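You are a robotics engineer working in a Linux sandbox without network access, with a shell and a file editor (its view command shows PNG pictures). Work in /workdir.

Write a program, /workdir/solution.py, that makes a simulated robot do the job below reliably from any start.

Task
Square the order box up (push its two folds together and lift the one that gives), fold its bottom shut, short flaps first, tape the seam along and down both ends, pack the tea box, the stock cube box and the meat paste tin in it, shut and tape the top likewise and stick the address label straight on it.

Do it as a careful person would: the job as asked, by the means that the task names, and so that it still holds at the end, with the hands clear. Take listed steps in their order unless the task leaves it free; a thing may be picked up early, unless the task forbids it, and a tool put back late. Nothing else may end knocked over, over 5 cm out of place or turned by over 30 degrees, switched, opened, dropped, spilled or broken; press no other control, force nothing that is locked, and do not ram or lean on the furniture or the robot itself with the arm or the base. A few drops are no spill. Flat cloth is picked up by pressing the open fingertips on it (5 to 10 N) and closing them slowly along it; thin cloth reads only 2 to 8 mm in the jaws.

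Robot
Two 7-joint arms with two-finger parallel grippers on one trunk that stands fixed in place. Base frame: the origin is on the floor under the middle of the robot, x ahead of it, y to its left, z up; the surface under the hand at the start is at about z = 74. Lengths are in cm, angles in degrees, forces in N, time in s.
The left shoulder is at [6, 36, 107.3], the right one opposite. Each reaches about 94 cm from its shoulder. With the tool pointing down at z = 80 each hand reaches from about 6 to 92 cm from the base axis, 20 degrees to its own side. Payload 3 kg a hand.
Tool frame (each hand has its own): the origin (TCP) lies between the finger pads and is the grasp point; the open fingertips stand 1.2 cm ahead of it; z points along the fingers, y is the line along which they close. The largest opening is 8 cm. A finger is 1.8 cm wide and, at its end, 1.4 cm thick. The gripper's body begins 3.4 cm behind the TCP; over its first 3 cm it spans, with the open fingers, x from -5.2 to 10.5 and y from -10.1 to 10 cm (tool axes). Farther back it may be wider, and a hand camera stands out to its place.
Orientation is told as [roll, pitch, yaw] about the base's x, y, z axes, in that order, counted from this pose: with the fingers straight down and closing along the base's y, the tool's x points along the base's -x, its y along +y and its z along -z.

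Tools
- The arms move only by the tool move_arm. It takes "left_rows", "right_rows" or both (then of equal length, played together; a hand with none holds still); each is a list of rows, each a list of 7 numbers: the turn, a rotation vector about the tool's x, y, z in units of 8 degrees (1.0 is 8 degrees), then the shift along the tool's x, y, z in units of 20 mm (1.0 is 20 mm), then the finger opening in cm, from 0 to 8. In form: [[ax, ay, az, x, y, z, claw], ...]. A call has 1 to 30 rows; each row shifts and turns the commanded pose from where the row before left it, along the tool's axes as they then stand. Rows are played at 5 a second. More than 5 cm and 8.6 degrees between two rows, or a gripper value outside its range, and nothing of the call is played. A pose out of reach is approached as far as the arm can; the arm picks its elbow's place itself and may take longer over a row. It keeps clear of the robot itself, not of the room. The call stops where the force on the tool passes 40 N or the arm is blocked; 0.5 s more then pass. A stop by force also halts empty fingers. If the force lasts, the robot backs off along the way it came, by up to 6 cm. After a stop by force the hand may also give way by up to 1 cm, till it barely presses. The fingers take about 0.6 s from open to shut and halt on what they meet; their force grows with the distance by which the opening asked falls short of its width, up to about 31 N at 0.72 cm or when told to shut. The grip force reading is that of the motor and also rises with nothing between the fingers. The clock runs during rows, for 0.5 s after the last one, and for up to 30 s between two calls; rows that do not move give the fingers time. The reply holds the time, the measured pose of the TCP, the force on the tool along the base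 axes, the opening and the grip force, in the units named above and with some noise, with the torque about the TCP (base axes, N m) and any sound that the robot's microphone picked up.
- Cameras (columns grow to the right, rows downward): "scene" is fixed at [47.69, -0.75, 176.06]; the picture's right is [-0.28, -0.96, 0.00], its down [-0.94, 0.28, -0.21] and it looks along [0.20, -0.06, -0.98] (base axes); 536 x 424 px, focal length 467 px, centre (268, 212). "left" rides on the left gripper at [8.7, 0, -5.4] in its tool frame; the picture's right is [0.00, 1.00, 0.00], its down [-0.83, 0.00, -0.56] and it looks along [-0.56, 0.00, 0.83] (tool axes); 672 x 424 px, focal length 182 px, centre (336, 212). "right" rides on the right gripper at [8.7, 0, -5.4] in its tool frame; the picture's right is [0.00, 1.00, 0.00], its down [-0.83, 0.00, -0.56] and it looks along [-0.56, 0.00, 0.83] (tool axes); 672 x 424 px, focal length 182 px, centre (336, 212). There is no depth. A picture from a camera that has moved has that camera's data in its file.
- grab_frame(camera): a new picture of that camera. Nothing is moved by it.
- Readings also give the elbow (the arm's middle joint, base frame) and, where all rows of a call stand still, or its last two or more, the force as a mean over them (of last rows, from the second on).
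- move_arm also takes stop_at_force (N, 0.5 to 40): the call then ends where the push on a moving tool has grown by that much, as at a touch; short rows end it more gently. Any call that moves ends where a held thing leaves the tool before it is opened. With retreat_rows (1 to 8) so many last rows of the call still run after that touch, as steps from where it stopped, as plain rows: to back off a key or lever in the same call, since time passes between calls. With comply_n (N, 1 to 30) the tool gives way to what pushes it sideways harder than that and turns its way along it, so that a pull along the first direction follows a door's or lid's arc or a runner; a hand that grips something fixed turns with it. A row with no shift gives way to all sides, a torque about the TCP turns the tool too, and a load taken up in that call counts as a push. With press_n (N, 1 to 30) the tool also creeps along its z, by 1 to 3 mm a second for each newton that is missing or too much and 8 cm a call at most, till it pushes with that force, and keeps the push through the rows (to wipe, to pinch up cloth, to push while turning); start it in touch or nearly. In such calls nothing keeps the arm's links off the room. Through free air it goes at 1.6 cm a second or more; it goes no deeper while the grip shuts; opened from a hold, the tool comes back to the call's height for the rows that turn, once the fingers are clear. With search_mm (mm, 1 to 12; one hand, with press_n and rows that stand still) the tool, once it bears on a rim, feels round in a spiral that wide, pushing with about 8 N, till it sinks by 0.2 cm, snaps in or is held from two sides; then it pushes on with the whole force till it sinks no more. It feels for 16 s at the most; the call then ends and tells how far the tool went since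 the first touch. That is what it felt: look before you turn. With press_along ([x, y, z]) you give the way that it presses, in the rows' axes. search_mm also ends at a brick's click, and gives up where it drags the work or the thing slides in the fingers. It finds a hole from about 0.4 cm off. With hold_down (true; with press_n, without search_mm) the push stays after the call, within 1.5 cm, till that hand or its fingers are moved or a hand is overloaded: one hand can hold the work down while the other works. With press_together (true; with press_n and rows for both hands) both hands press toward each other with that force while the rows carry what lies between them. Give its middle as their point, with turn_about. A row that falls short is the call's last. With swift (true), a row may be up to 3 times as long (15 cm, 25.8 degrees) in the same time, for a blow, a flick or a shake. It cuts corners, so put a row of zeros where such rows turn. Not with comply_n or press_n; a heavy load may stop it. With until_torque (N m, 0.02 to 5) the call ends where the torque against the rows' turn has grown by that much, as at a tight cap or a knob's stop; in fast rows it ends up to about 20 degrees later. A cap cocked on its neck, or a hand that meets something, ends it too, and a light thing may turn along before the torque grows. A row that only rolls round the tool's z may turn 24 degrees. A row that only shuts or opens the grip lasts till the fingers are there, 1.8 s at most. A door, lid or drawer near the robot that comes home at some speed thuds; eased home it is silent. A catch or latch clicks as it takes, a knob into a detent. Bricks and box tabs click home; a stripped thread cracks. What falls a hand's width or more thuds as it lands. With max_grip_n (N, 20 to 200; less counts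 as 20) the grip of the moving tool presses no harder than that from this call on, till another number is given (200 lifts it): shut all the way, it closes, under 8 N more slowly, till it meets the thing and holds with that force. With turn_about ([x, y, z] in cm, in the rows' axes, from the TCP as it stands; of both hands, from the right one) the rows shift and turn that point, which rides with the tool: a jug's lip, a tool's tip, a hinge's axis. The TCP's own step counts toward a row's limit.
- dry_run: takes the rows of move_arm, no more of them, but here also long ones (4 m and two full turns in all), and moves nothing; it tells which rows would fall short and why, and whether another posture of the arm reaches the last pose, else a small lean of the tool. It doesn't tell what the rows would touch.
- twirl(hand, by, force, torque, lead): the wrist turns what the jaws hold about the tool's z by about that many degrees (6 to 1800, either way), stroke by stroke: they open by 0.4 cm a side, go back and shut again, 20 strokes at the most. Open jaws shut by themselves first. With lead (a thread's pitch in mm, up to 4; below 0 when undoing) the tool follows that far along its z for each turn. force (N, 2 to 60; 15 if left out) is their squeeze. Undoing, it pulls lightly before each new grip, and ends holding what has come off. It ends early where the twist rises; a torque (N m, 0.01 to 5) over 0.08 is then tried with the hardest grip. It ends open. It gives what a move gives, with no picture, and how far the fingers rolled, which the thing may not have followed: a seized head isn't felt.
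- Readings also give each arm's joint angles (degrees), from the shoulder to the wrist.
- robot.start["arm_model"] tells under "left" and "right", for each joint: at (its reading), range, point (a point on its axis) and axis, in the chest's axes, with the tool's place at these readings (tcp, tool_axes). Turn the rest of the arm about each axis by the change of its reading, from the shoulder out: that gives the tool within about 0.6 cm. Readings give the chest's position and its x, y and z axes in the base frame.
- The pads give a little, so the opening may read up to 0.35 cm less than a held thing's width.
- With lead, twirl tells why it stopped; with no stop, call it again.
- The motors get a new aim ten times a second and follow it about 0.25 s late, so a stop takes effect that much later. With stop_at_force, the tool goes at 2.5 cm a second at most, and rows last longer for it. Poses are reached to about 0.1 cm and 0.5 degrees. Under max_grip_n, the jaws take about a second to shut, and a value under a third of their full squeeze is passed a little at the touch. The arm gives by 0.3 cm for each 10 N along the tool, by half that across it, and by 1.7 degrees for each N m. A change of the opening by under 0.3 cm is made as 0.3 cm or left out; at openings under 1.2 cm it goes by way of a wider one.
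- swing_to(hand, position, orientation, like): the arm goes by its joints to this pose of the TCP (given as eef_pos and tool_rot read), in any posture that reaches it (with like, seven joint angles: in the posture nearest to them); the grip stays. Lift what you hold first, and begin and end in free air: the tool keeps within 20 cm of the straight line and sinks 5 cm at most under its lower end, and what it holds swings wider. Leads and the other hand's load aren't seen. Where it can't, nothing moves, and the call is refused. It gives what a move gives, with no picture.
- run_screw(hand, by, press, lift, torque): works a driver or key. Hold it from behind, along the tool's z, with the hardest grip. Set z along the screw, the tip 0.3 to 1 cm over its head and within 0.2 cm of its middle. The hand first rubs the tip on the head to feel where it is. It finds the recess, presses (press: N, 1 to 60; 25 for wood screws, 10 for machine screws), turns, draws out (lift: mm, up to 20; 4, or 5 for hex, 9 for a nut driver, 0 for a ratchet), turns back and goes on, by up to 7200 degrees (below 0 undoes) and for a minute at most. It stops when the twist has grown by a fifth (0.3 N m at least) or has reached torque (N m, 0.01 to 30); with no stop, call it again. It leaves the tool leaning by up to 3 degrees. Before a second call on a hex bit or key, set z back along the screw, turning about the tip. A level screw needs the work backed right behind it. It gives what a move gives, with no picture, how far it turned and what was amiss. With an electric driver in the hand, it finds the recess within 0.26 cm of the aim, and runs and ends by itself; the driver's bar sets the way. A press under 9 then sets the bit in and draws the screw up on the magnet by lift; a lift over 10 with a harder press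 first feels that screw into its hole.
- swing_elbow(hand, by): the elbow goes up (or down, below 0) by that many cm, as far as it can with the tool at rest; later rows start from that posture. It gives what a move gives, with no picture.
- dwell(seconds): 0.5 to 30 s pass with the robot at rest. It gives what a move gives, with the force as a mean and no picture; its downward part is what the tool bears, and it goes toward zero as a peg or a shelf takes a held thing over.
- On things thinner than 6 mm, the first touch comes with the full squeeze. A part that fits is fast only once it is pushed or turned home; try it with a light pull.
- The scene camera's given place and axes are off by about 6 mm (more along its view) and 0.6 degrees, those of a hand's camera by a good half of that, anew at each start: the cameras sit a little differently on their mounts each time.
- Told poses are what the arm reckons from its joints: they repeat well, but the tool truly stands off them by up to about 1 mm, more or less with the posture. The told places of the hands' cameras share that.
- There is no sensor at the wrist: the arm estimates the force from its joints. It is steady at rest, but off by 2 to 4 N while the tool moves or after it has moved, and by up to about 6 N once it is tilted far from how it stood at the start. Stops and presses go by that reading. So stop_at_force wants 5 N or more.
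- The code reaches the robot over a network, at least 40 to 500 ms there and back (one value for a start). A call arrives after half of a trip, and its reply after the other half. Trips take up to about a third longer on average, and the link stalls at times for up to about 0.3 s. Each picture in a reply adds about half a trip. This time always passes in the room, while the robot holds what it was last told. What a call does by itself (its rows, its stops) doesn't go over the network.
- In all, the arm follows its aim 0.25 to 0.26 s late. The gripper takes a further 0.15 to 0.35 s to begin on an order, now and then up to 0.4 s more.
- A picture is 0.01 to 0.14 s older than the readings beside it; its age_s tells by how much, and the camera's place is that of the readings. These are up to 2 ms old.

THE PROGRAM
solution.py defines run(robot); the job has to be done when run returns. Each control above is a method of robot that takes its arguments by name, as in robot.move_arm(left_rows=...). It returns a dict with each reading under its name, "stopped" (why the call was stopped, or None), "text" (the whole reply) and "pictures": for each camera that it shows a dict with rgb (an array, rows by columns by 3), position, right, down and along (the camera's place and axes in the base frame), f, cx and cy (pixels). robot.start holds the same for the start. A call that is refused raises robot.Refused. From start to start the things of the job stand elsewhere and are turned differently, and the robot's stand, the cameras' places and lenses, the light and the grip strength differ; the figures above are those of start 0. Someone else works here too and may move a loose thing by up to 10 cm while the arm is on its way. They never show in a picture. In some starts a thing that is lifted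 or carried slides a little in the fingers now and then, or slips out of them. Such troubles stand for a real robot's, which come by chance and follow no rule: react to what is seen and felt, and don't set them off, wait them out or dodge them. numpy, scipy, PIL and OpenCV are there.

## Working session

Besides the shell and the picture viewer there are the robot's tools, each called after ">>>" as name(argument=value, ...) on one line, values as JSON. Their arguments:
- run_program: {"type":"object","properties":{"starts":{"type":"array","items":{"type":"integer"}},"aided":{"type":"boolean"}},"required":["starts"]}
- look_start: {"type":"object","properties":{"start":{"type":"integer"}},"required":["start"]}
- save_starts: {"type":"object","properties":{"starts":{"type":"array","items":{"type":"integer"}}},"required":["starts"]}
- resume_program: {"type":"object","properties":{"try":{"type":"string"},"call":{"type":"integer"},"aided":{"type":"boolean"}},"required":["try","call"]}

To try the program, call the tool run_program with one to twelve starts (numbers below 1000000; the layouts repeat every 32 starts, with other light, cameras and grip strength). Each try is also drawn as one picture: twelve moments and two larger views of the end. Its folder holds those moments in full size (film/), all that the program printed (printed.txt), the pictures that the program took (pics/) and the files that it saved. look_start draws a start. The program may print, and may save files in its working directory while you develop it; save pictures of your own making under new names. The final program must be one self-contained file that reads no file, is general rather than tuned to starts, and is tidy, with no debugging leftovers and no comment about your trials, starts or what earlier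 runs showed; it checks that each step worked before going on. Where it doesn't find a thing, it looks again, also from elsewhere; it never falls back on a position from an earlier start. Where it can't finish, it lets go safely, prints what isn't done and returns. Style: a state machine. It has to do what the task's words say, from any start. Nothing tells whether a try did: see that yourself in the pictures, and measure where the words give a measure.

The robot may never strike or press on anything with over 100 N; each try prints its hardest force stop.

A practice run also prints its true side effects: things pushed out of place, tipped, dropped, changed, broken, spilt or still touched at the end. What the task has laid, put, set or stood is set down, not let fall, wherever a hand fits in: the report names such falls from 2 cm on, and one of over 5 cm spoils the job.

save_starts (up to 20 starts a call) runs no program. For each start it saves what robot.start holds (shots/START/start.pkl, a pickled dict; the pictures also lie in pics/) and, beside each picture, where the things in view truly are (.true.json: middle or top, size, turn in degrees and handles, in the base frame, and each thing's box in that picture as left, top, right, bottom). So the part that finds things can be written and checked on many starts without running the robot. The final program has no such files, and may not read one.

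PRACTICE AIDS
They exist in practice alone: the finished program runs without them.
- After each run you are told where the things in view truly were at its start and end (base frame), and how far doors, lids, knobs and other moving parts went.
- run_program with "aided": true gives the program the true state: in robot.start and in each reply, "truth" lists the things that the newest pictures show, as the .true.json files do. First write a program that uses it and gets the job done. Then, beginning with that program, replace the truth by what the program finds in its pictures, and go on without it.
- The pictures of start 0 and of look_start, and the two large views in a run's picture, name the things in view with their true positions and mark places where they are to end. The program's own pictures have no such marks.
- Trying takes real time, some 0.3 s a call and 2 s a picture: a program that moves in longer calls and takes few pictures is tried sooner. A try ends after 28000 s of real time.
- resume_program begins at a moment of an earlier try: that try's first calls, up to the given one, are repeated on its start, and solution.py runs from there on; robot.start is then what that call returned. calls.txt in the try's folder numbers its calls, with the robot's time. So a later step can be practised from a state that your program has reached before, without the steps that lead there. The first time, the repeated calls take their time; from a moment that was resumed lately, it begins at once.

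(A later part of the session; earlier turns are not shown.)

View /workdir/runs/097_start116/film.png

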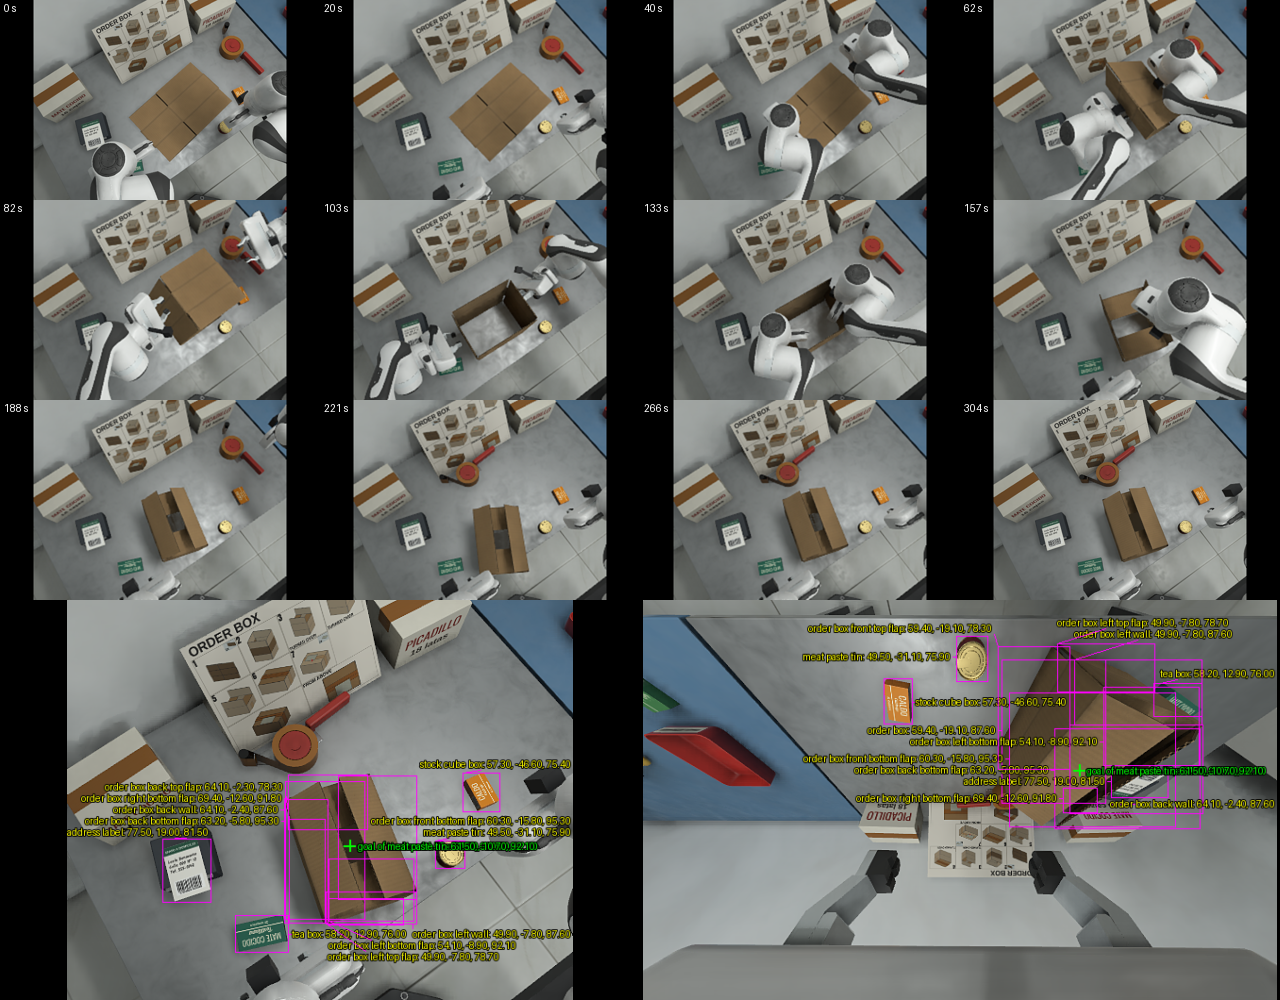

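```bash
cd /workdir; ls; ls src; wc -l src/*.py
```

```text
c_job_old.py
cal.py
cal2.py
chk.py
chk2.py
col.py
crop.py
data.py
e.py
e0.py
e_square.py
ed.py
edges.json
ev.py
ev1.py
ev2.py
ev3.py
ev4.py
ev5.py
eve.py
evt.py
goods.py
inhand.py
k1.py
k2.py
k3.py
k4.py
k5.py
k6.py
k7.py
k8.py
kin.py
lay.py
lg.sh
lib0.py
lib1.py
mk.py
mont.py
nw.py
pics
pl.sh
pos.py
rect.py
runs
rv.py
shots
solution.py
src
st1.py
start0
t1.py
t2.py
tab.py
tab2.py
tgun.py
v
vis.py
wall.py
zoom.py
a_base.py
b_stub.py
b_vision.py
c_job.py
d_dev.py
  273 src/a_base.py
    8 src/b_stub.py
  376 src/b_vision.py
 1071 src/c_job.py
  165 src/d_dev.py
 1893 total
```

```bash
cd /workdir; cat src/a_base.py
```

```text
"""Erect, fill, tape and label the order box with two arms.

The job is a state machine (class Job). Each state looks with the hand cameras,
acts, checks the result and names the next state.

A pose is a pair (position, axes): the TCP in the base frame and a matrix whose
columns are the tool's x, y and z. Lengths are in cm, angles in degrees.
"""
from collections import Counter
from dataclasses import dataclass, replace
from functools import partial
from itertools import combinations, islice, product, takewhile

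import cv2
import numpy as np
from numpy.lib.stride_tricks import sliding_window_view
from scipy.ndimage import map_coordinates
from scipy.optimize import least_squares
from scipy.spatial.transform import Rotation

X, Y, Z = np.eye(3)
TABLE = 74.0
SIDE = {'left': 1, 'right': -1}
SHOULDER = {hand: np.array([6.0, 36.0 * side, 107.3]) for hand, side in SIDE.items()}
TOOL_DOWN = np.diag([-1.0, 1.0, -1.0])
FINGER_WIDTH = 1.8
PLAIN_POSTURE = [0, -22, 10, 138, 0, 45, 15]

# The order box.
LENGTH, WIDTH, WALL, FLAP, BOARD = 24.0, 17.0, 10.1, 8.5, 0.35
HALF_LENGTH, HALF_WIDTH = LENGTH / 2 + BOARD, WIDTH / 2 + BOARD
TUBE = WALL + 2 * FLAP

# The tape gun: its roller in the tool frame of the hand that holds it.
ROLLER, ROLLER_RADIUS = np.array([-17.25, -3.3, 0.0]), 1.25
HANDLE_WIDTH, HANDLE_HEIGHT = 2.2, 2.9
TAIL = 6.1  # how far down each end of the box the roller goes
PLATE_OVERHANG = 2.4  # when the gun lies on its other side, its plate covers that much more of the handle


class Setback(Exception):
    """A step has not worked. The job goes on from the state back_to, or else tries the same one again."""

    def __init__(self, trouble, back_to=None):
        super().__init__(trouble)
        self.back_to = back_to


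def check(condition, trouble, back_to=None):
    if not condition:
        raise Setback(trouble, back_to)


# ---------------------------------------------------------------- geometry

def sind(angle):
    return np.sin(np.radians(angle))


def cosd(angle):
    return np.cos(np.radians(angle))


def unit(vector):
    return np.asarray(vector, float) / np.linalg.norm(vector)


def heading(angle):
    return np.array([cosd(angle), sind(angle), 0.0])


def bearing(vector):
    return np.degrees(np.arctan2(vector[1], vector[0]))


def wrap(angle, period=360):
    return (angle + period / 2) % period - period / 2


def rot(axis, angle):
    return Rotation.from_rotvec(unit(axis) * np.radians(angle)).as_matrix()


def axes(z, x):
    """Tool axes with the fingers along z and the camera's side toward x."""
    z = unit(z)
    x = unit(x - z * (x @ z))
    return np.column_stack([x, np.cross(z, x), z])


def placing(tool_point, point, tool_axes):
    """The pose that brings a point of the tool to a point of the room."""
    return point - tool_axes @ np.asarray(tool_point, float), tool_axes


def shifted(pose, shift):
    return pose[0] + shift, pose[1]


def turn_between(start, end):
    return Rotation.from_matrix(start.T @ end).as_rotvec()


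@dataclass
class Spot:
    """A place on the table with a direction."""
    x: float
    y: float
    yaw: float
    fallen: bool = False  # what is there lies on another side than it should

    @property
    def centre(self):
        return np.array([self.x, self.y, TABLE])

    @property
    def along(self):
        return heading(self.yaw)

    @property
    def across(self):
        return heading(self.yaw + 90)

    def point(self, along=0.0, across=0.0, up=0.0):
        return self.centre + along * self.along + across * self.across + up * Z

    def moved(self, along=0.0, across=0.0):
        return Spot(*self.point(along, across)[:2], self.yaw)

    def toward(self, other, share):
        return Spot(*np.array([1 - share, share]) @ [(spot.x, spot.y, spot.yaw) for spot in (self, other)])

    def distance(self, other):
        return np.hypot(self.x - other.x, self.y - other.y)


# ------------------------------------------------------------------ motion

class Arms:
    """Turns paths of poses into rows and keeps the latest readings."""

    def __init__(self, robot):
        self.robot = robot
        self.reading = robot.start
        self.claw = {hand: 8.0 for hand in SIDE}
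        self.aim = {hand: self.pose(hand) for hand in SIDE}
        self.heard = ''

    def pose(self, hand):
        turn = Rotation.from_euler('xyz', self.reading[hand + '_tool_rot'], degrees=True)
        return np.array(self.reading[hand + '_eef_pos'], float), turn.as_matrix() @ TOOL_DOWN

    def point(self, hand, tool_point):
        position, tool_axes = self.pose(hand)
        return position + tool_axes @ tool_point

    def force(self, hand):
        return np.array(self.reading[hand + '_wrist_force'], float)

    def squeeze(self, leftward):
        """How hard the two hands push toward each other."""
        return (self.force('left') - self.force('right')) @ leftward / 2

    def width(self, hand):
        return self.reading[hand + '_width']

    def grip_force(self, hand):
        return self.reading[hand + '_grasp_force']

    def sync(self, *hands):
        for hand in hands:
            self.aim[hand] = self.pose(hand)

    def rows(self, hand, poses):
        rows, (position, tool_axes) = [], self.aim[hand]
        for next_position, next_axes in poses:
            turn = np.degrees(turn_between(tool_axes, next_axes)) / 8
            shift = tool_axes.T @ (next_position - position) / 2
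            rows.append([*turn.tolist(), *shift.tolist(), float(self.claw[hand])])
            position, tool_axes = next_position, next_axes
        return rows

    def subdivide(self, path, step, turn, pivot):
        """One pose a row for each hand. The tool's point pivot goes in straight lines."""
        fine = {hand: [] for hand in path[0]}
        last = self.aim
        for poses in path:
            starts = {hand: last[hand][0] + last[hand][1] @ pivot for hand in fine}
            shifts = {hand: poses[hand][0] + poses[hand][1] @ pivot - starts[hand] for hand in fine}
            turns = {hand: turn_between(last[hand][1], poses[hand][1]) for hand in fine}
            count = int(np.ceil(max(max(np.linalg.norm(shifts[hand]) / step,
                                        np.degrees(np.linalg.norm(turns[hand])) / turn, 0.5)
                                    for hand in fine) - 1e-6))
            for hand, k in product(fine, np.arange(1, count + 1) / count):
                tool_axes = last[hand][1] @ Rotation.from_rotvec(k * turns[hand]).as_matrix()
                fine[hand].append(placing(pivot, starts[hand] + k * shifts[hand], tool_axes))
            last = poses
        return fine

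    def move(self, path, step=4.5, turn=8.0, claw=None, pivot=np.zeros(3), **options):
        """Play a list of {hand: pose}, at most step cm and turn degrees a row. False if stopped."""
        fine = self.subdivide(path, step, turn, pivot)
        if claw is not None:
            self.claw.update(dict.fromkeys(fine, claw))
        self.heard = ''
        for first in range(0, len(next(iter(fine.values()))), 30):
            part = {hand: poses[first:first + 30] for hand, poses in fine.items()}
            rows = {hand + '_rows': self.rows(hand, poses) for hand, poses in part.items()}
            self.reading = self.robot.move_arm(**rows, **options)
            self.heard += ' '.join(line for line in self.reading['text'].splitlines() if line.startswith('heard'))
            self.aim = {**self.aim, **{hand: poses[-1] for hand, poses in part.items()}}
            short = any(np.linalg.norm(self.pose(hand)[0] - self.aim[hand][0]) > 2.0 for hand in part)
            if self.reading['stopped'] or short:
                self.sync(*part)
                return False
        return True

    def go(self, hand, *poses, **options):
        return self.move([{hand: pose} for pose in poses], **options)

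    def shift(self, shifts, **options):
        return self.move([{hand: shifted(self.aim[hand], by) for hand, by in shifts.items()}], **options)

    def travel(self, path, **options):
        """A move through free air, which has to arrive."""
        self.sync(*path[0])
        check(self.move(path, **options), self.reading['stopped'] or 'an arm did not reach its place')
        if any(self.lags(hand) for hand in path[0]):
            self.sync(*path[0])
            self.move(path[-1:])

    def lags(self, hand):
        (position, tool_axes), aim = self.pose(hand), self.aim[hand]
        return np.linalg.norm(position - aim[0]) > 0.25 or np.linalg.norm(turn_between(tool_axes, aim[1])) > 0.015

    def swing(self, hand, pose):
        """Go to a pose by the joints, into the plain posture."""
        turn = Rotation.from_matrix(pose[1] @ TOOL_DOWN).as_euler('xyz', degrees=True)
        self.reading = self.robot.swing_to(hand=hand, position=pose[0].tolist(), orientation=turn.tolist(),
                                           like=PLAIN_POSTURE)
        self.sync(hand)

    def cruise(self, path, **options):
        """A move high above the work. An arm that has wound itself up on the way swings on to the last pose."""
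        self.sync(*path[0])
        self.move(path, **options)
        check(not self.reading['stopped'], self.reading['stopped'])
        for hand, pose in path[-1].items():
            wound = np.abs(self.reading[hand + '_joint angles'][0:5:2]).max() > 75
            if wound or np.linalg.norm(self.pose(hand)[0] - pose[0]) > 2:
                self.swing(hand, pose)

    def raise_elbow(self, hand):
        """Stand the forearm up over the wrist, where it keeps off what is beside the hand."""
        self.reading = self.robot.swing_elbow(hand=hand, by=20)

    def grip(self, hand, opening, **options):
        self.go(hand, self.aim[hand], self.aim[hand], claw=opening, **options)
        return self.width(hand)

    def pressing(self, hand, direction, force, unloaded):
        """The options for a move that presses that way with so much more force than unloaded."""
        return {'press_n': float(np.clip(force - unloaded @ direction, 1, 30)),
                'press_along': (self.aim[hand][1].T @ direction).tolist()}

    def bear_down(self, hand, force, unloaded):
        """From a touch, or nearly, press down with so much more force than unloaded. False if nothing bears it."""
        for _ in range(10):
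            missing = force - (self.force(hand) - unloaded)[2]
            if missing < 2:
                return True
            self.shift({hand: -np.clip(missing / 40, 0.08, 0.3) * Z})
        return False
```

```bash
cd /workdir; cat src/b_vision.py
```

```text
# ------------------------------------------------------------------ models
# A model is a list of convex faces in the frame of its Spot: along, across, up.

def rectangle(length, width, along=0.0, across=0.0):
    return np.array([(1, 1), (-1, 1), (-1, -1), (1, -1)]) * (length / 2, width / 2) + (along, across)


def circle(radius, along=0.0, across=0.0):
    return np.array([(along + radius * cosd(a), across + radius * sind(a)) for a in range(0, 360, 18)])


def sheet(outline, height):
    return np.column_stack([outline, np.full(len(outline), height)])


def prism(outline, low, high):
    bottom, top = sheet(outline, low), sheet(outline, high)
    return [top] + [np.array([bottom[k - 1], bottom[k], top[k], top[k - 1]]) for k in range(len(top))]


def section(shear):
    """The corners of the box, seen along its tube."""
    signs = rectangle(2, 2)
    return signs @ [[LENGTH / 2 + BOARD * sind(shear), 0], [HALF_WIDTH * cosd(shear), WIDTH / 2 * sind(shear) + BOARD]]


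def flaps(rim, angles, outward=Z):
    """The flaps on a rim, counted left, near, right, far. At 0 they go on from the walls, at 90 they are shut."""
    faces = []
    for start, end, angle in zip(rim, np.roll(rim, -1, axis=0), angles):
        edge = unit(end - start)
        hinge = np.array([start + 0.5 * edge, end - 0.5 * edge]) + BOARD * sind(angle) * outward
        faces.append(np.vstack([hinge, hinge[::-1] + FLAP * (outward * cosd(angle) + np.cross(Z, edge) * sind(angle))]))
    return faces


def lying_tube(shear):
    corners = section(shear)
    faces = prism(corners, -WALL / 2, WALL / 2)[1:]
    for end in (-1, 1):
        faces += flaps(sheet(corners, end * WALL / 2), np.zeros(4), end * Z)
    return [face[:, (2, 0, 1)] * (1, -1, 1) + corners[0, 1] * Z for face in faces]


def standing_box(deck, shear, *flap_angles):
    faces = prism(section(shear), 0, deck - BOARD)
    return faces + flaps(faces[0], flap_angles)


FLAP_ANGLES = {'open': (0, 0, 0, 0), 'short flaps shut': (0, 90, 0, 90), 'long flaps ajar': (45, 90, 45, 90),
               'shut': (90, 90, 90, 90)}

GOODS = {'tea box': (10.0, 5.5, 4.0), 'stock cube box': (7.5, 4.8, 2.8), 'meat paste tin': (5.4, 5.4, 3.8)}

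HANDLE = prism(rectangle(12.8, 2.0, -5.55), 1.6, 4.3)

# For each thing on the table: its colour, the parts that have that colour and the ways it is turned at first.
# The gun's Spot is where the jaws take it.
LOOKS = {
    'tea box': ('green', prism(rectangle(10.0, 5.5), 0, 4.0), range(0, 180, 20)),
    'stock cube box': ('orange', prism(rectangle(7.5, 4.8), 0, 2.8), range(0, 180, 20)),
    'meat paste tin': ('gold', [sheet(circle(2.7), 3.8)], [0]),
    'tape gun': ('red', HANDLE + [sheet(circle(3.6, 6.85, 2.75), 5.4)], range(-48, 49, 8)),
    'label feeder': ('dark', prism(rectangle(11.0, 12.0), 0, 7.3), range(-36, 37, 18)),
}
# The same for things that have fallen on another side, with all the ways they can be turned.
FALLEN_LOOKS = {
    'tea box': ('green', prism(rectangle(10.0, 4.0), 0, 5.5), range(0, 180, 20)),
    'stock cube box': ('orange', prism(rectangle(7.5, 2.8), 0, 4.8), range(0, 180, 20)),
    'tape gun': ('red', prism(rectangle(11.6, 2.0, -6.15), 1.6, 4.3) + [sheet(circle(3.6, 6.85, -2.75)[12:19], 5.2)],
                 range(-144, 216, 8)),
}
LABEL_PAPER = [sheet(rectangle(9.8, 7.6, -0.8), 0)]
FEEDER_HEIGHT = 7.5

# The room that each takes up, in blocks of length, width, height, along and across; the main one first.
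BLOCKS = {
    **{name: [(*size, 0, 0)] for name, size in GOODS.items()},
    'tape gun': [(10.6, 10.6, 5.6, 6.9, 2.7), (13, 2.4, 4.4, -5.5, 0), (10, 6, 5.6, 14, -1.5)],
    'label feeder': [(11.2, 12, 7.7, 0, 0), (3.2, 7.8, 7.7, -7, 0)],
}


# ------------------------------------------------------------------ vision

def ramp(value, zero, one):
    return np.clip((value - zero) / (one - zero), 0, 1)


class View:
    """The part of a hand camera's picture that is clear of the fingers."""

    ROWS = 262
    # Hue, its tolerance, and the strengths at which a colour begins and is full.
    HUES = {'card': (55, 25, 0.06, 0.3), 'orange': (55, 20, 0.3, 0.55), 'gold': (85, 15, 0.08, 0.25),
            'green': (160, 25, 0.06, 0.25), 'red': (4, 18, 0.25, 0.6)}

    def __init__(self, hand, picture):
        self.hand = hand
        self.told = np.array(picture['position']), np.column_stack([picture[key] for key in ('right', 'down', 'along')])
        self.position, self.axes = self.told
        self.focal, self.centre = picture['f'], np.array([picture['cx'], picture['cy']]) - 0.5
        rgb = np.asarray(picture['rgb'], np.uint8)
        self.grey = cv2.cvtColor(rgb[:self.ROWS], cv2.COLOR_RGB2GRAY)
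        # Colours are taken relative to the grey things in view, starting from the gripper's body.
        logs = np.log(cv2.GaussianBlur(rgb.astype(np.float32), (0, 0), 0.8) + 6)
        chroma, light = -np.diff(logs, axis=2), logs.mean(axis=2)
        neutral = np.linalg.norm(chroma - np.median(chroma[-30:], axis=(0, 1)), axis=2) < 0.1
        chroma = (chroma - np.median(chroma[neutral], axis=0))[:self.ROWS]
        self.light = (light - np.median(light[neutral]))[:self.ROWS]
        self.hue = np.degrees(np.arctan2(chroma[..., 1], chroma[..., 0]))
        self.strength = np.linalg.norm(chroma, axis=2)
        self.maps = {}

    def correct(self, error):
        """Allow for the camera's seat on its mount: a shift and a turn in its own axes."""
        position, camera_axes = self.told
        self.position = position + camera_axes @ error[:3]
        self.axes = camera_axes @ Rotation.from_rotvec(error[3:], degrees=True).as_matrix()
        return self

    def project(self, points):
        local = (points - self.position) @ self.axes
        return self.centre + self.focal * local[..., :2] / np.maximum(local[..., 2:], 0.5)

    def colour_map(self, colour):
        """From 0 to 1, how much each pixel has that colour. Print is filled in."""
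        if colour not in self.maps:
            if colour in self.HUES:
                hue, tolerance, faint, full = self.HUES[colour]
                share = ramp(np.abs(wrap(self.hue - hue)), tolerance + 8, tolerance) * ramp(self.strength, faint, full)
            else:
                share = ramp(self.strength, 0.28, 0.16) * ramp(self.light, *{'dark': (-0.3, -0.6), 'white': (-0.1, 0.25)}[colour])
            size = 3 if colour in ('card', 'red', 'dark') else 7
            self.maps[colour] = cv2.morphologyEx(share.astype(np.float32), cv2.MORPH_CLOSE, np.ones((size, size)))
        return self.maps[colour]

    @staticmethod
    def sample(image, pixels, outside=0.0):
        return map_coordinates(image, [pixels[..., 1], pixels[..., 0]], order=1, cval=outside, output=float)

    def share(self, colour, points):
        return self.sample(self.colour_map(colour), self.project(points))

    def outline(self, faces, points, tangents):
        """Which points on the edges lie on the outline of the faces, and its outward normals there."""
        silhouette = np.zeros(np.add(self.grey.shape, 400), np.uint8)
        for face in faces:
            corners = np.clip(self.project(face) + 200, -9000, 9000)
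            cv2.fillConvexPoly(silhouette, np.round(corners * 8).astype(np.int32), 1, shift=3)
        pixels = self.project(points)
        normals = (self.project(points + 0.05 * tangents) - pixels) @ [[0, 1], [-1, 0]]
        normals /= np.linalg.norm(normals, axis=1, keepdims=True) + 1e-9
        behind, ahead = (self.sample(silhouette, pixels + 200 + side * 2 * normals) for side in (-1, 1))
        chosen = np.flatnonzero(np.abs(behind - ahead) > 0.9)
        return chosen, pixels[chosen], (normals * np.sign(behind - ahead)[:, None])[chosen]

    def edges(self, colour, pixels, normals, reach):
        """How far along each normal the colour ends; nan where it does not."""
        steps = np.arange(-reach - 2.5, reach + 2.51, 0.25)
        profiles = self.sample(self.colour_map(colour), pixels[:, None] + steps[:, None] * normals[:, None], np.nan)
        weights = np.sin(np.linspace(0, 2 * np.pi, 21))
        drops = np.nan_to_num(sliding_window_view(profiles, 21, axis=1) @ weights / weights[:10].sum())
        offsets = steps[10:-10]
        best = np.argmax(drops - 0.15 * np.abs(offsets) / reach, axis=1)
        return np.where(drops.max(axis=1, initial=0) > 0.3, offsets[best], np.nan)

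    def features(self):
        """Rays in the camera's axes to the picture's key points, and their descriptors."""
        points, descriptors = cv2.SIFT_create(contrastThreshold=0.02, enable_precise_upscale=True).detectAndCompute(self.grey, None)
        rays = sheet((np.array([point.pt for point in points]) - self.centre) / self.focal, 1)
        return (rays / np.linalg.norm(rays, axis=1, keepdims=True),
                np.sqrt(descriptors / descriptors.sum(axis=1, keepdims=True)))


def ray_gaps(first, second, first_rays, second_rays):
    """By what angle, in radians, rays from two views miss each other."""
    base = unit(second.position - first.position)
    first_rays, second_rays = first_rays @ first.axes.T, second_rays @ second.axes.T
    first_normals, second_normals = np.cross(base, first_rays), np.cross(base, second_rays)
    return ((first_normals * second_rays).sum(axis=-1)
            / np.sqrt((first_normals ** 2).sum(axis=-1) + (second_normals ** 2).sum(axis=-1)))


def search(views, colour, faces, spots, height):
    """The likeliest of the spots, best first: the model has its colour there and its surroundings have not."""
    inside = np.vstack([face.mean(axis=0) + 0.8 * (np.vstack([face, (face + np.roll(face, 1, axis=0)) / 2]) - face.mean(axis=0))
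                        for face in faces] + [face.mean(axis=0) for face in faces])
    low, high = inside.min(axis=0), inside.max(axis=0)
    ring = sheet((low + high)[:2] / 2 + circle(1.0) * (0.7 * (high - low)[:2] + 2), (low + high)[2] / 2)
    merits = []
    for part in np.array_split(spots, len(spots) // 1500 + 1):
        turns = Rotation.from_euler('z', part[:, 2:], degrees=True).as_matrix()
        points = np.vstack([inside, ring]) @ turns.transpose(0, 2, 1) + sheet(part[:, :2], TABLE + height)[:, None]
        shares = sum(view.share(colour, points) for view in views)
        merits.extend(shares[:, :len(inside)].mean(axis=1) - 0.6 * shares[:, len(inside):].mean(axis=1))
    merits = np.array(merits)
    while merits.max() > 0.15:
        best = spots[np.argmax(merits)]
        merits[np.linalg.norm((spots - best) * (1, 1, 0.03), axis=1) < 4] = 0
        yield best


def fit(views, colour, model, guess, height):
    """Move x, y, yaw and the model's own angles until its outline lies on the colour's edges.

    Returns them with the share of the outline that does, in each view.
    """
    def placed(values):
        turn = rot(Z, values[2])
        return [face @ turn.T + (values[0], values[1], TABLE + height) for face in model(*values[3:])]

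    def sides(values):
        faces = placed(values)
        starts = np.vstack(faces)
        return starts, np.vstack([np.roll(face, -1, axis=0) for face in faces]) - starts

    def edge_points(values):
        starts, spans = sides(values)
        return starts[owners] + fractions[:, None] * spans[owners]

    def misses(values):
        points = edge_points(values)
        return np.concatenate([((view.project(points[chosen]) - targets) * normals).sum(axis=1)
                               for view, chosen, targets, normals in matches] + [(values - guess)[2:] / 15])

    values = guess = np.array(guess, float)
    counts = np.ceil(np.linalg.norm(sides(values)[1], axis=1) / 0.9).astype(int)
    owners = np.repeat(np.arange(len(counts)), counts)
    fractions = np.concatenate([(np.arange(count) + 0.5) / count for count in counts])
    for reach in (14, 9, 6, 4, 3, 2):
        matches, support = [], []
        for view in views:
            chosen, pixels, normals = view.outline(placed(values), edge_points(values), sides(values)[1][owners])
            offsets = view.edges(colour, pixels, normals, reach)
            seen = np.isfinite(offsets)
            matches.append((view, chosen[seen], (pixels + offsets[:, None] * normals)[seen], normals[seen]))
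            in_picture = np.isfinite(view.sample(view.light, pixels, np.nan))
            support.append(np.sum(np.abs(offsets[seen]) < reach) / max(in_picture.sum(), len(chosen) / 2, 1))
        values = least_squares(misses, values, bounds=(guess - 20, guess + 20), loss='cauchy', f_scale=reach / 3, max_nfev=8).x
    return values, np.array(support)


def locate(views, colour, model, spots, angles=(), height=0.0, tries=8):
    """The best fit from among the spots, and its support in each view."""
    fits = [((0, 0, 0), np.zeros(len(views)))]
    for spot in islice(search(views, colour, model(*angles), spots, height), tries):
        fits.append(fit(views, colour, model, [*spot, *angles], height))
        if fits[-1][1].mean() > 0.8:
            break
    values, support = max(fits, key=lambda found: found[1].max() + found[1].mean())
    return Spot(*values[:3]), support


def grid(xs, ys, yaws):
    return np.array(list(product(xs, ys, yaws)), float)


def around(spot, span, turn):
    offsets = np.arange(-span, span + 0.1, 1.5)
    return grid(spot.x + offsets, spot.y + offsets, spot.yaw + np.arange(-turn, turn + 1, 10))


def see_box(views, shapes, yaw, deck):
    """Which of the shapes the box has and where it is, or None. The first shape has the benefit of the doubt."""
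    models = {'flat': (partial(lying_tube, 2), ()), 'lying': (lying_tube, (63,)),
              **{shape: (partial(standing_box, deck), (90, *angles)) for shape, angles in FLAP_ANGLES.items()}}
    spots = grid(np.arange(48, 87, 2), np.arange(-40, 21, 2), yaw + np.arange(-25, 26, 10))
    fits = {shape: locate(views, 'card', models[shape][0], spots, models[shape][1], tries=2) for shape in shapes}
    shape = max(fits, key=lambda shape: fits[shape][1].mean() + 0.08 * (shape == shapes[0]))
    spot, support = fits[shape]
    return (shape, replace(spot, yaw=wrap(spot.yaw + 35, 180) - 35)) if support.mean() > 0.55 else None


def facing_roll(views, gun):
    """The handle of a fallen gun looks the same from both ends. The roll of tape tells which is the front."""
    def roll_seen(spot):
        rim = np.array([spot.point(*point, 5.2) for point in circle(4.4, 6.85, -2.75)])
        return sum(view.share('orange', rim).sum() for view in views)

    return max(gun, replace(gun.moved(-12.3), yaw=wrap(gun.yaw + 144) + 36, fallen=True), key=roll_seen)


def see_thing(views, name, height=0.0, near=None, sure=0.68, anyhow=False):
    """Where the thing is, or None. With anyhow it may have fallen, else it lies as it did."""
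    def attempt(fallen):
        colour, faces, yaws = (FALLEN_LOOKS if fallen else LOOKS)[name]
        if anyhow:
            yaws = FALLEN_LOOKS[name][2]
        elif near and name == 'tape gun':
            yaws = near.yaw + np.array(LOOKS[name][2])
        places = around(near, 12, 0) if near else grid(np.arange(42, 93, 1.5), np.arange(-76, 53, 1.5), [0])
        spots = np.vstack([places * (1, 1, 0) + (0, 0, yaw) for yaw in yaws])
        spot, support = locate(views, colour, lambda: faces, spots, height=height, tries=8 if near else 20)
        return replace(spot, fallen=fallen), support.max()

    anyhow = anyhow and name in FALLEN_LOOKS
    spot, support = max(map(attempt, (False, True) if anyhow else (bool(near and near.fallen),)),
                        key=lambda found: found[1] - 0.05 * found[0].fallen)
    if anyhow and spot.fallen and name == 'tape gun':
        spot = facing_roll(views, spot)
    return spot if support > sure else None


def see_gun_slip(views, pose):
    """How the gun has shifted and turned in the jaws of the hand at that pose, in its tool frame, or None."""
    # It can only move in the plane of the pads, so that plane takes the table's place.
    plane = pose[1][:, (0, 2, 1)] * (-1, 1, 1)
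    for view in views:
        view.position, view.axes = (view.position - pose[0]) @ plane + TABLE * Z, plane.T @ view.axes
    handle = [(face - HANDLE_HEIGHT * Z)[:, (0, 2, 1)] * (1, -1, 1) for face in HANDLE]
    spot, support = locate(views, 'red', lambda: handle, grid(range(-1, 12), (-1, 0, 1), range(-20, 25, 4)))
    return (np.array([-spot.x, 0, spot.y]), rot(Y, spot.yaw)) if support.max() > 0.5 else None


def see_label(views, near, height):
    spot, support = locate(views, 'white', lambda: LABEL_PAPER, around(near, 7.5, 30), height=height)
    return spot if support.max() > 0.7 else None


def see_tape(views, box, deck):
    """Whether tape covers both sides of the seam and runs down the near end."""
    def covered(points, beside):
        def strength(view, across):
            return view.sample(view.strength, view.project(points + across * box.across), np.nan)
        return max(np.mean(np.minimum(strength(view, -0.6), strength(view, 0.6))
                           > np.fmin(strength(view, -beside), strength(view, beside)) + 0.08) for view in views)
    return (covered(np.array([box.point(along, 0, deck) for along in range(-11, 12)]), 6) > 0.85
            and covered(np.array([box.point(-HALF_LENGTH, 0, deck - down) for down in (1, 1.5, 2, 2.5, 3)]), 6) > 0.7)


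def see_table_edge(views):
    """The x of the table's near edge: there the light changes all along a line, in every view."""
    xs = np.arange(30, 66, 0.25)
    points = grid(xs, np.arange(-50, 41, 2), [TABLE])
    steps = [np.abs(view.sample(view.light, view.project(points + 0.4 * X), np.nan)
                    - view.sample(view.light, view.project(points - 0.4 * X), np.nan)) for view in views]
    mean = np.nansum(steps, axis=0) / np.maximum(np.isfinite(steps).sum(axis=0), 3)
    return xs[np.median(mean.reshape(len(xs), -1), axis=1).argmax()]


class Cameras:
    """The two hand cameras."""

    def __init__(self, robot):
        self.robot = robot
        self.errors = {hand: np.zeros(6) for hand in SIDE}

    def look(self, *hands):
        return [View(hand, self.robot.grab_frame(camera=hand)['pictures'][hand]).correct(self.errors[hand])
                for hand in hands]

    def calibrate(self, views):
        """Find how the cameras sit on their mounts, from points that several views share."""
        matches = []
        for (first, (rays, looks)), (second, (other_rays, other_looks)) in combinations(
                [(view, view.features()) for view in views], 2):
            likeness = looks @ other_looks.T * (np.abs(ray_gaps(first, second, rays[:, None], other_rays)) < 0.03)
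            partners = likeness.argmax(axis=1)
            second_best, best = np.sort(likeness, axis=1)[:, -2:].T
            sure = ((likeness.argmax(axis=0)[partners] == np.arange(len(rays)))
                    & (best > 0.88) & (1 - best < 0.55 * (1 - second_best)))
            matches.append((first, second, rays[sure], other_rays[partners[sure]]))

        def misses(errors):
            self.errors = dict(zip(SIDE, errors.reshape(2, 6)))
            for view in views:
                view.correct(self.errors[view.hand])
            return np.concatenate([views[0].focal * ray_gaps(*match) for match in matches] + [0.6 * errors])

        errors = np.zeros(12)
        for scale in (2, 0.8, 0.3):
            errors = least_squares(misses, errors, loss='cauchy', f_scale=scale).x
        misses(errors)
```

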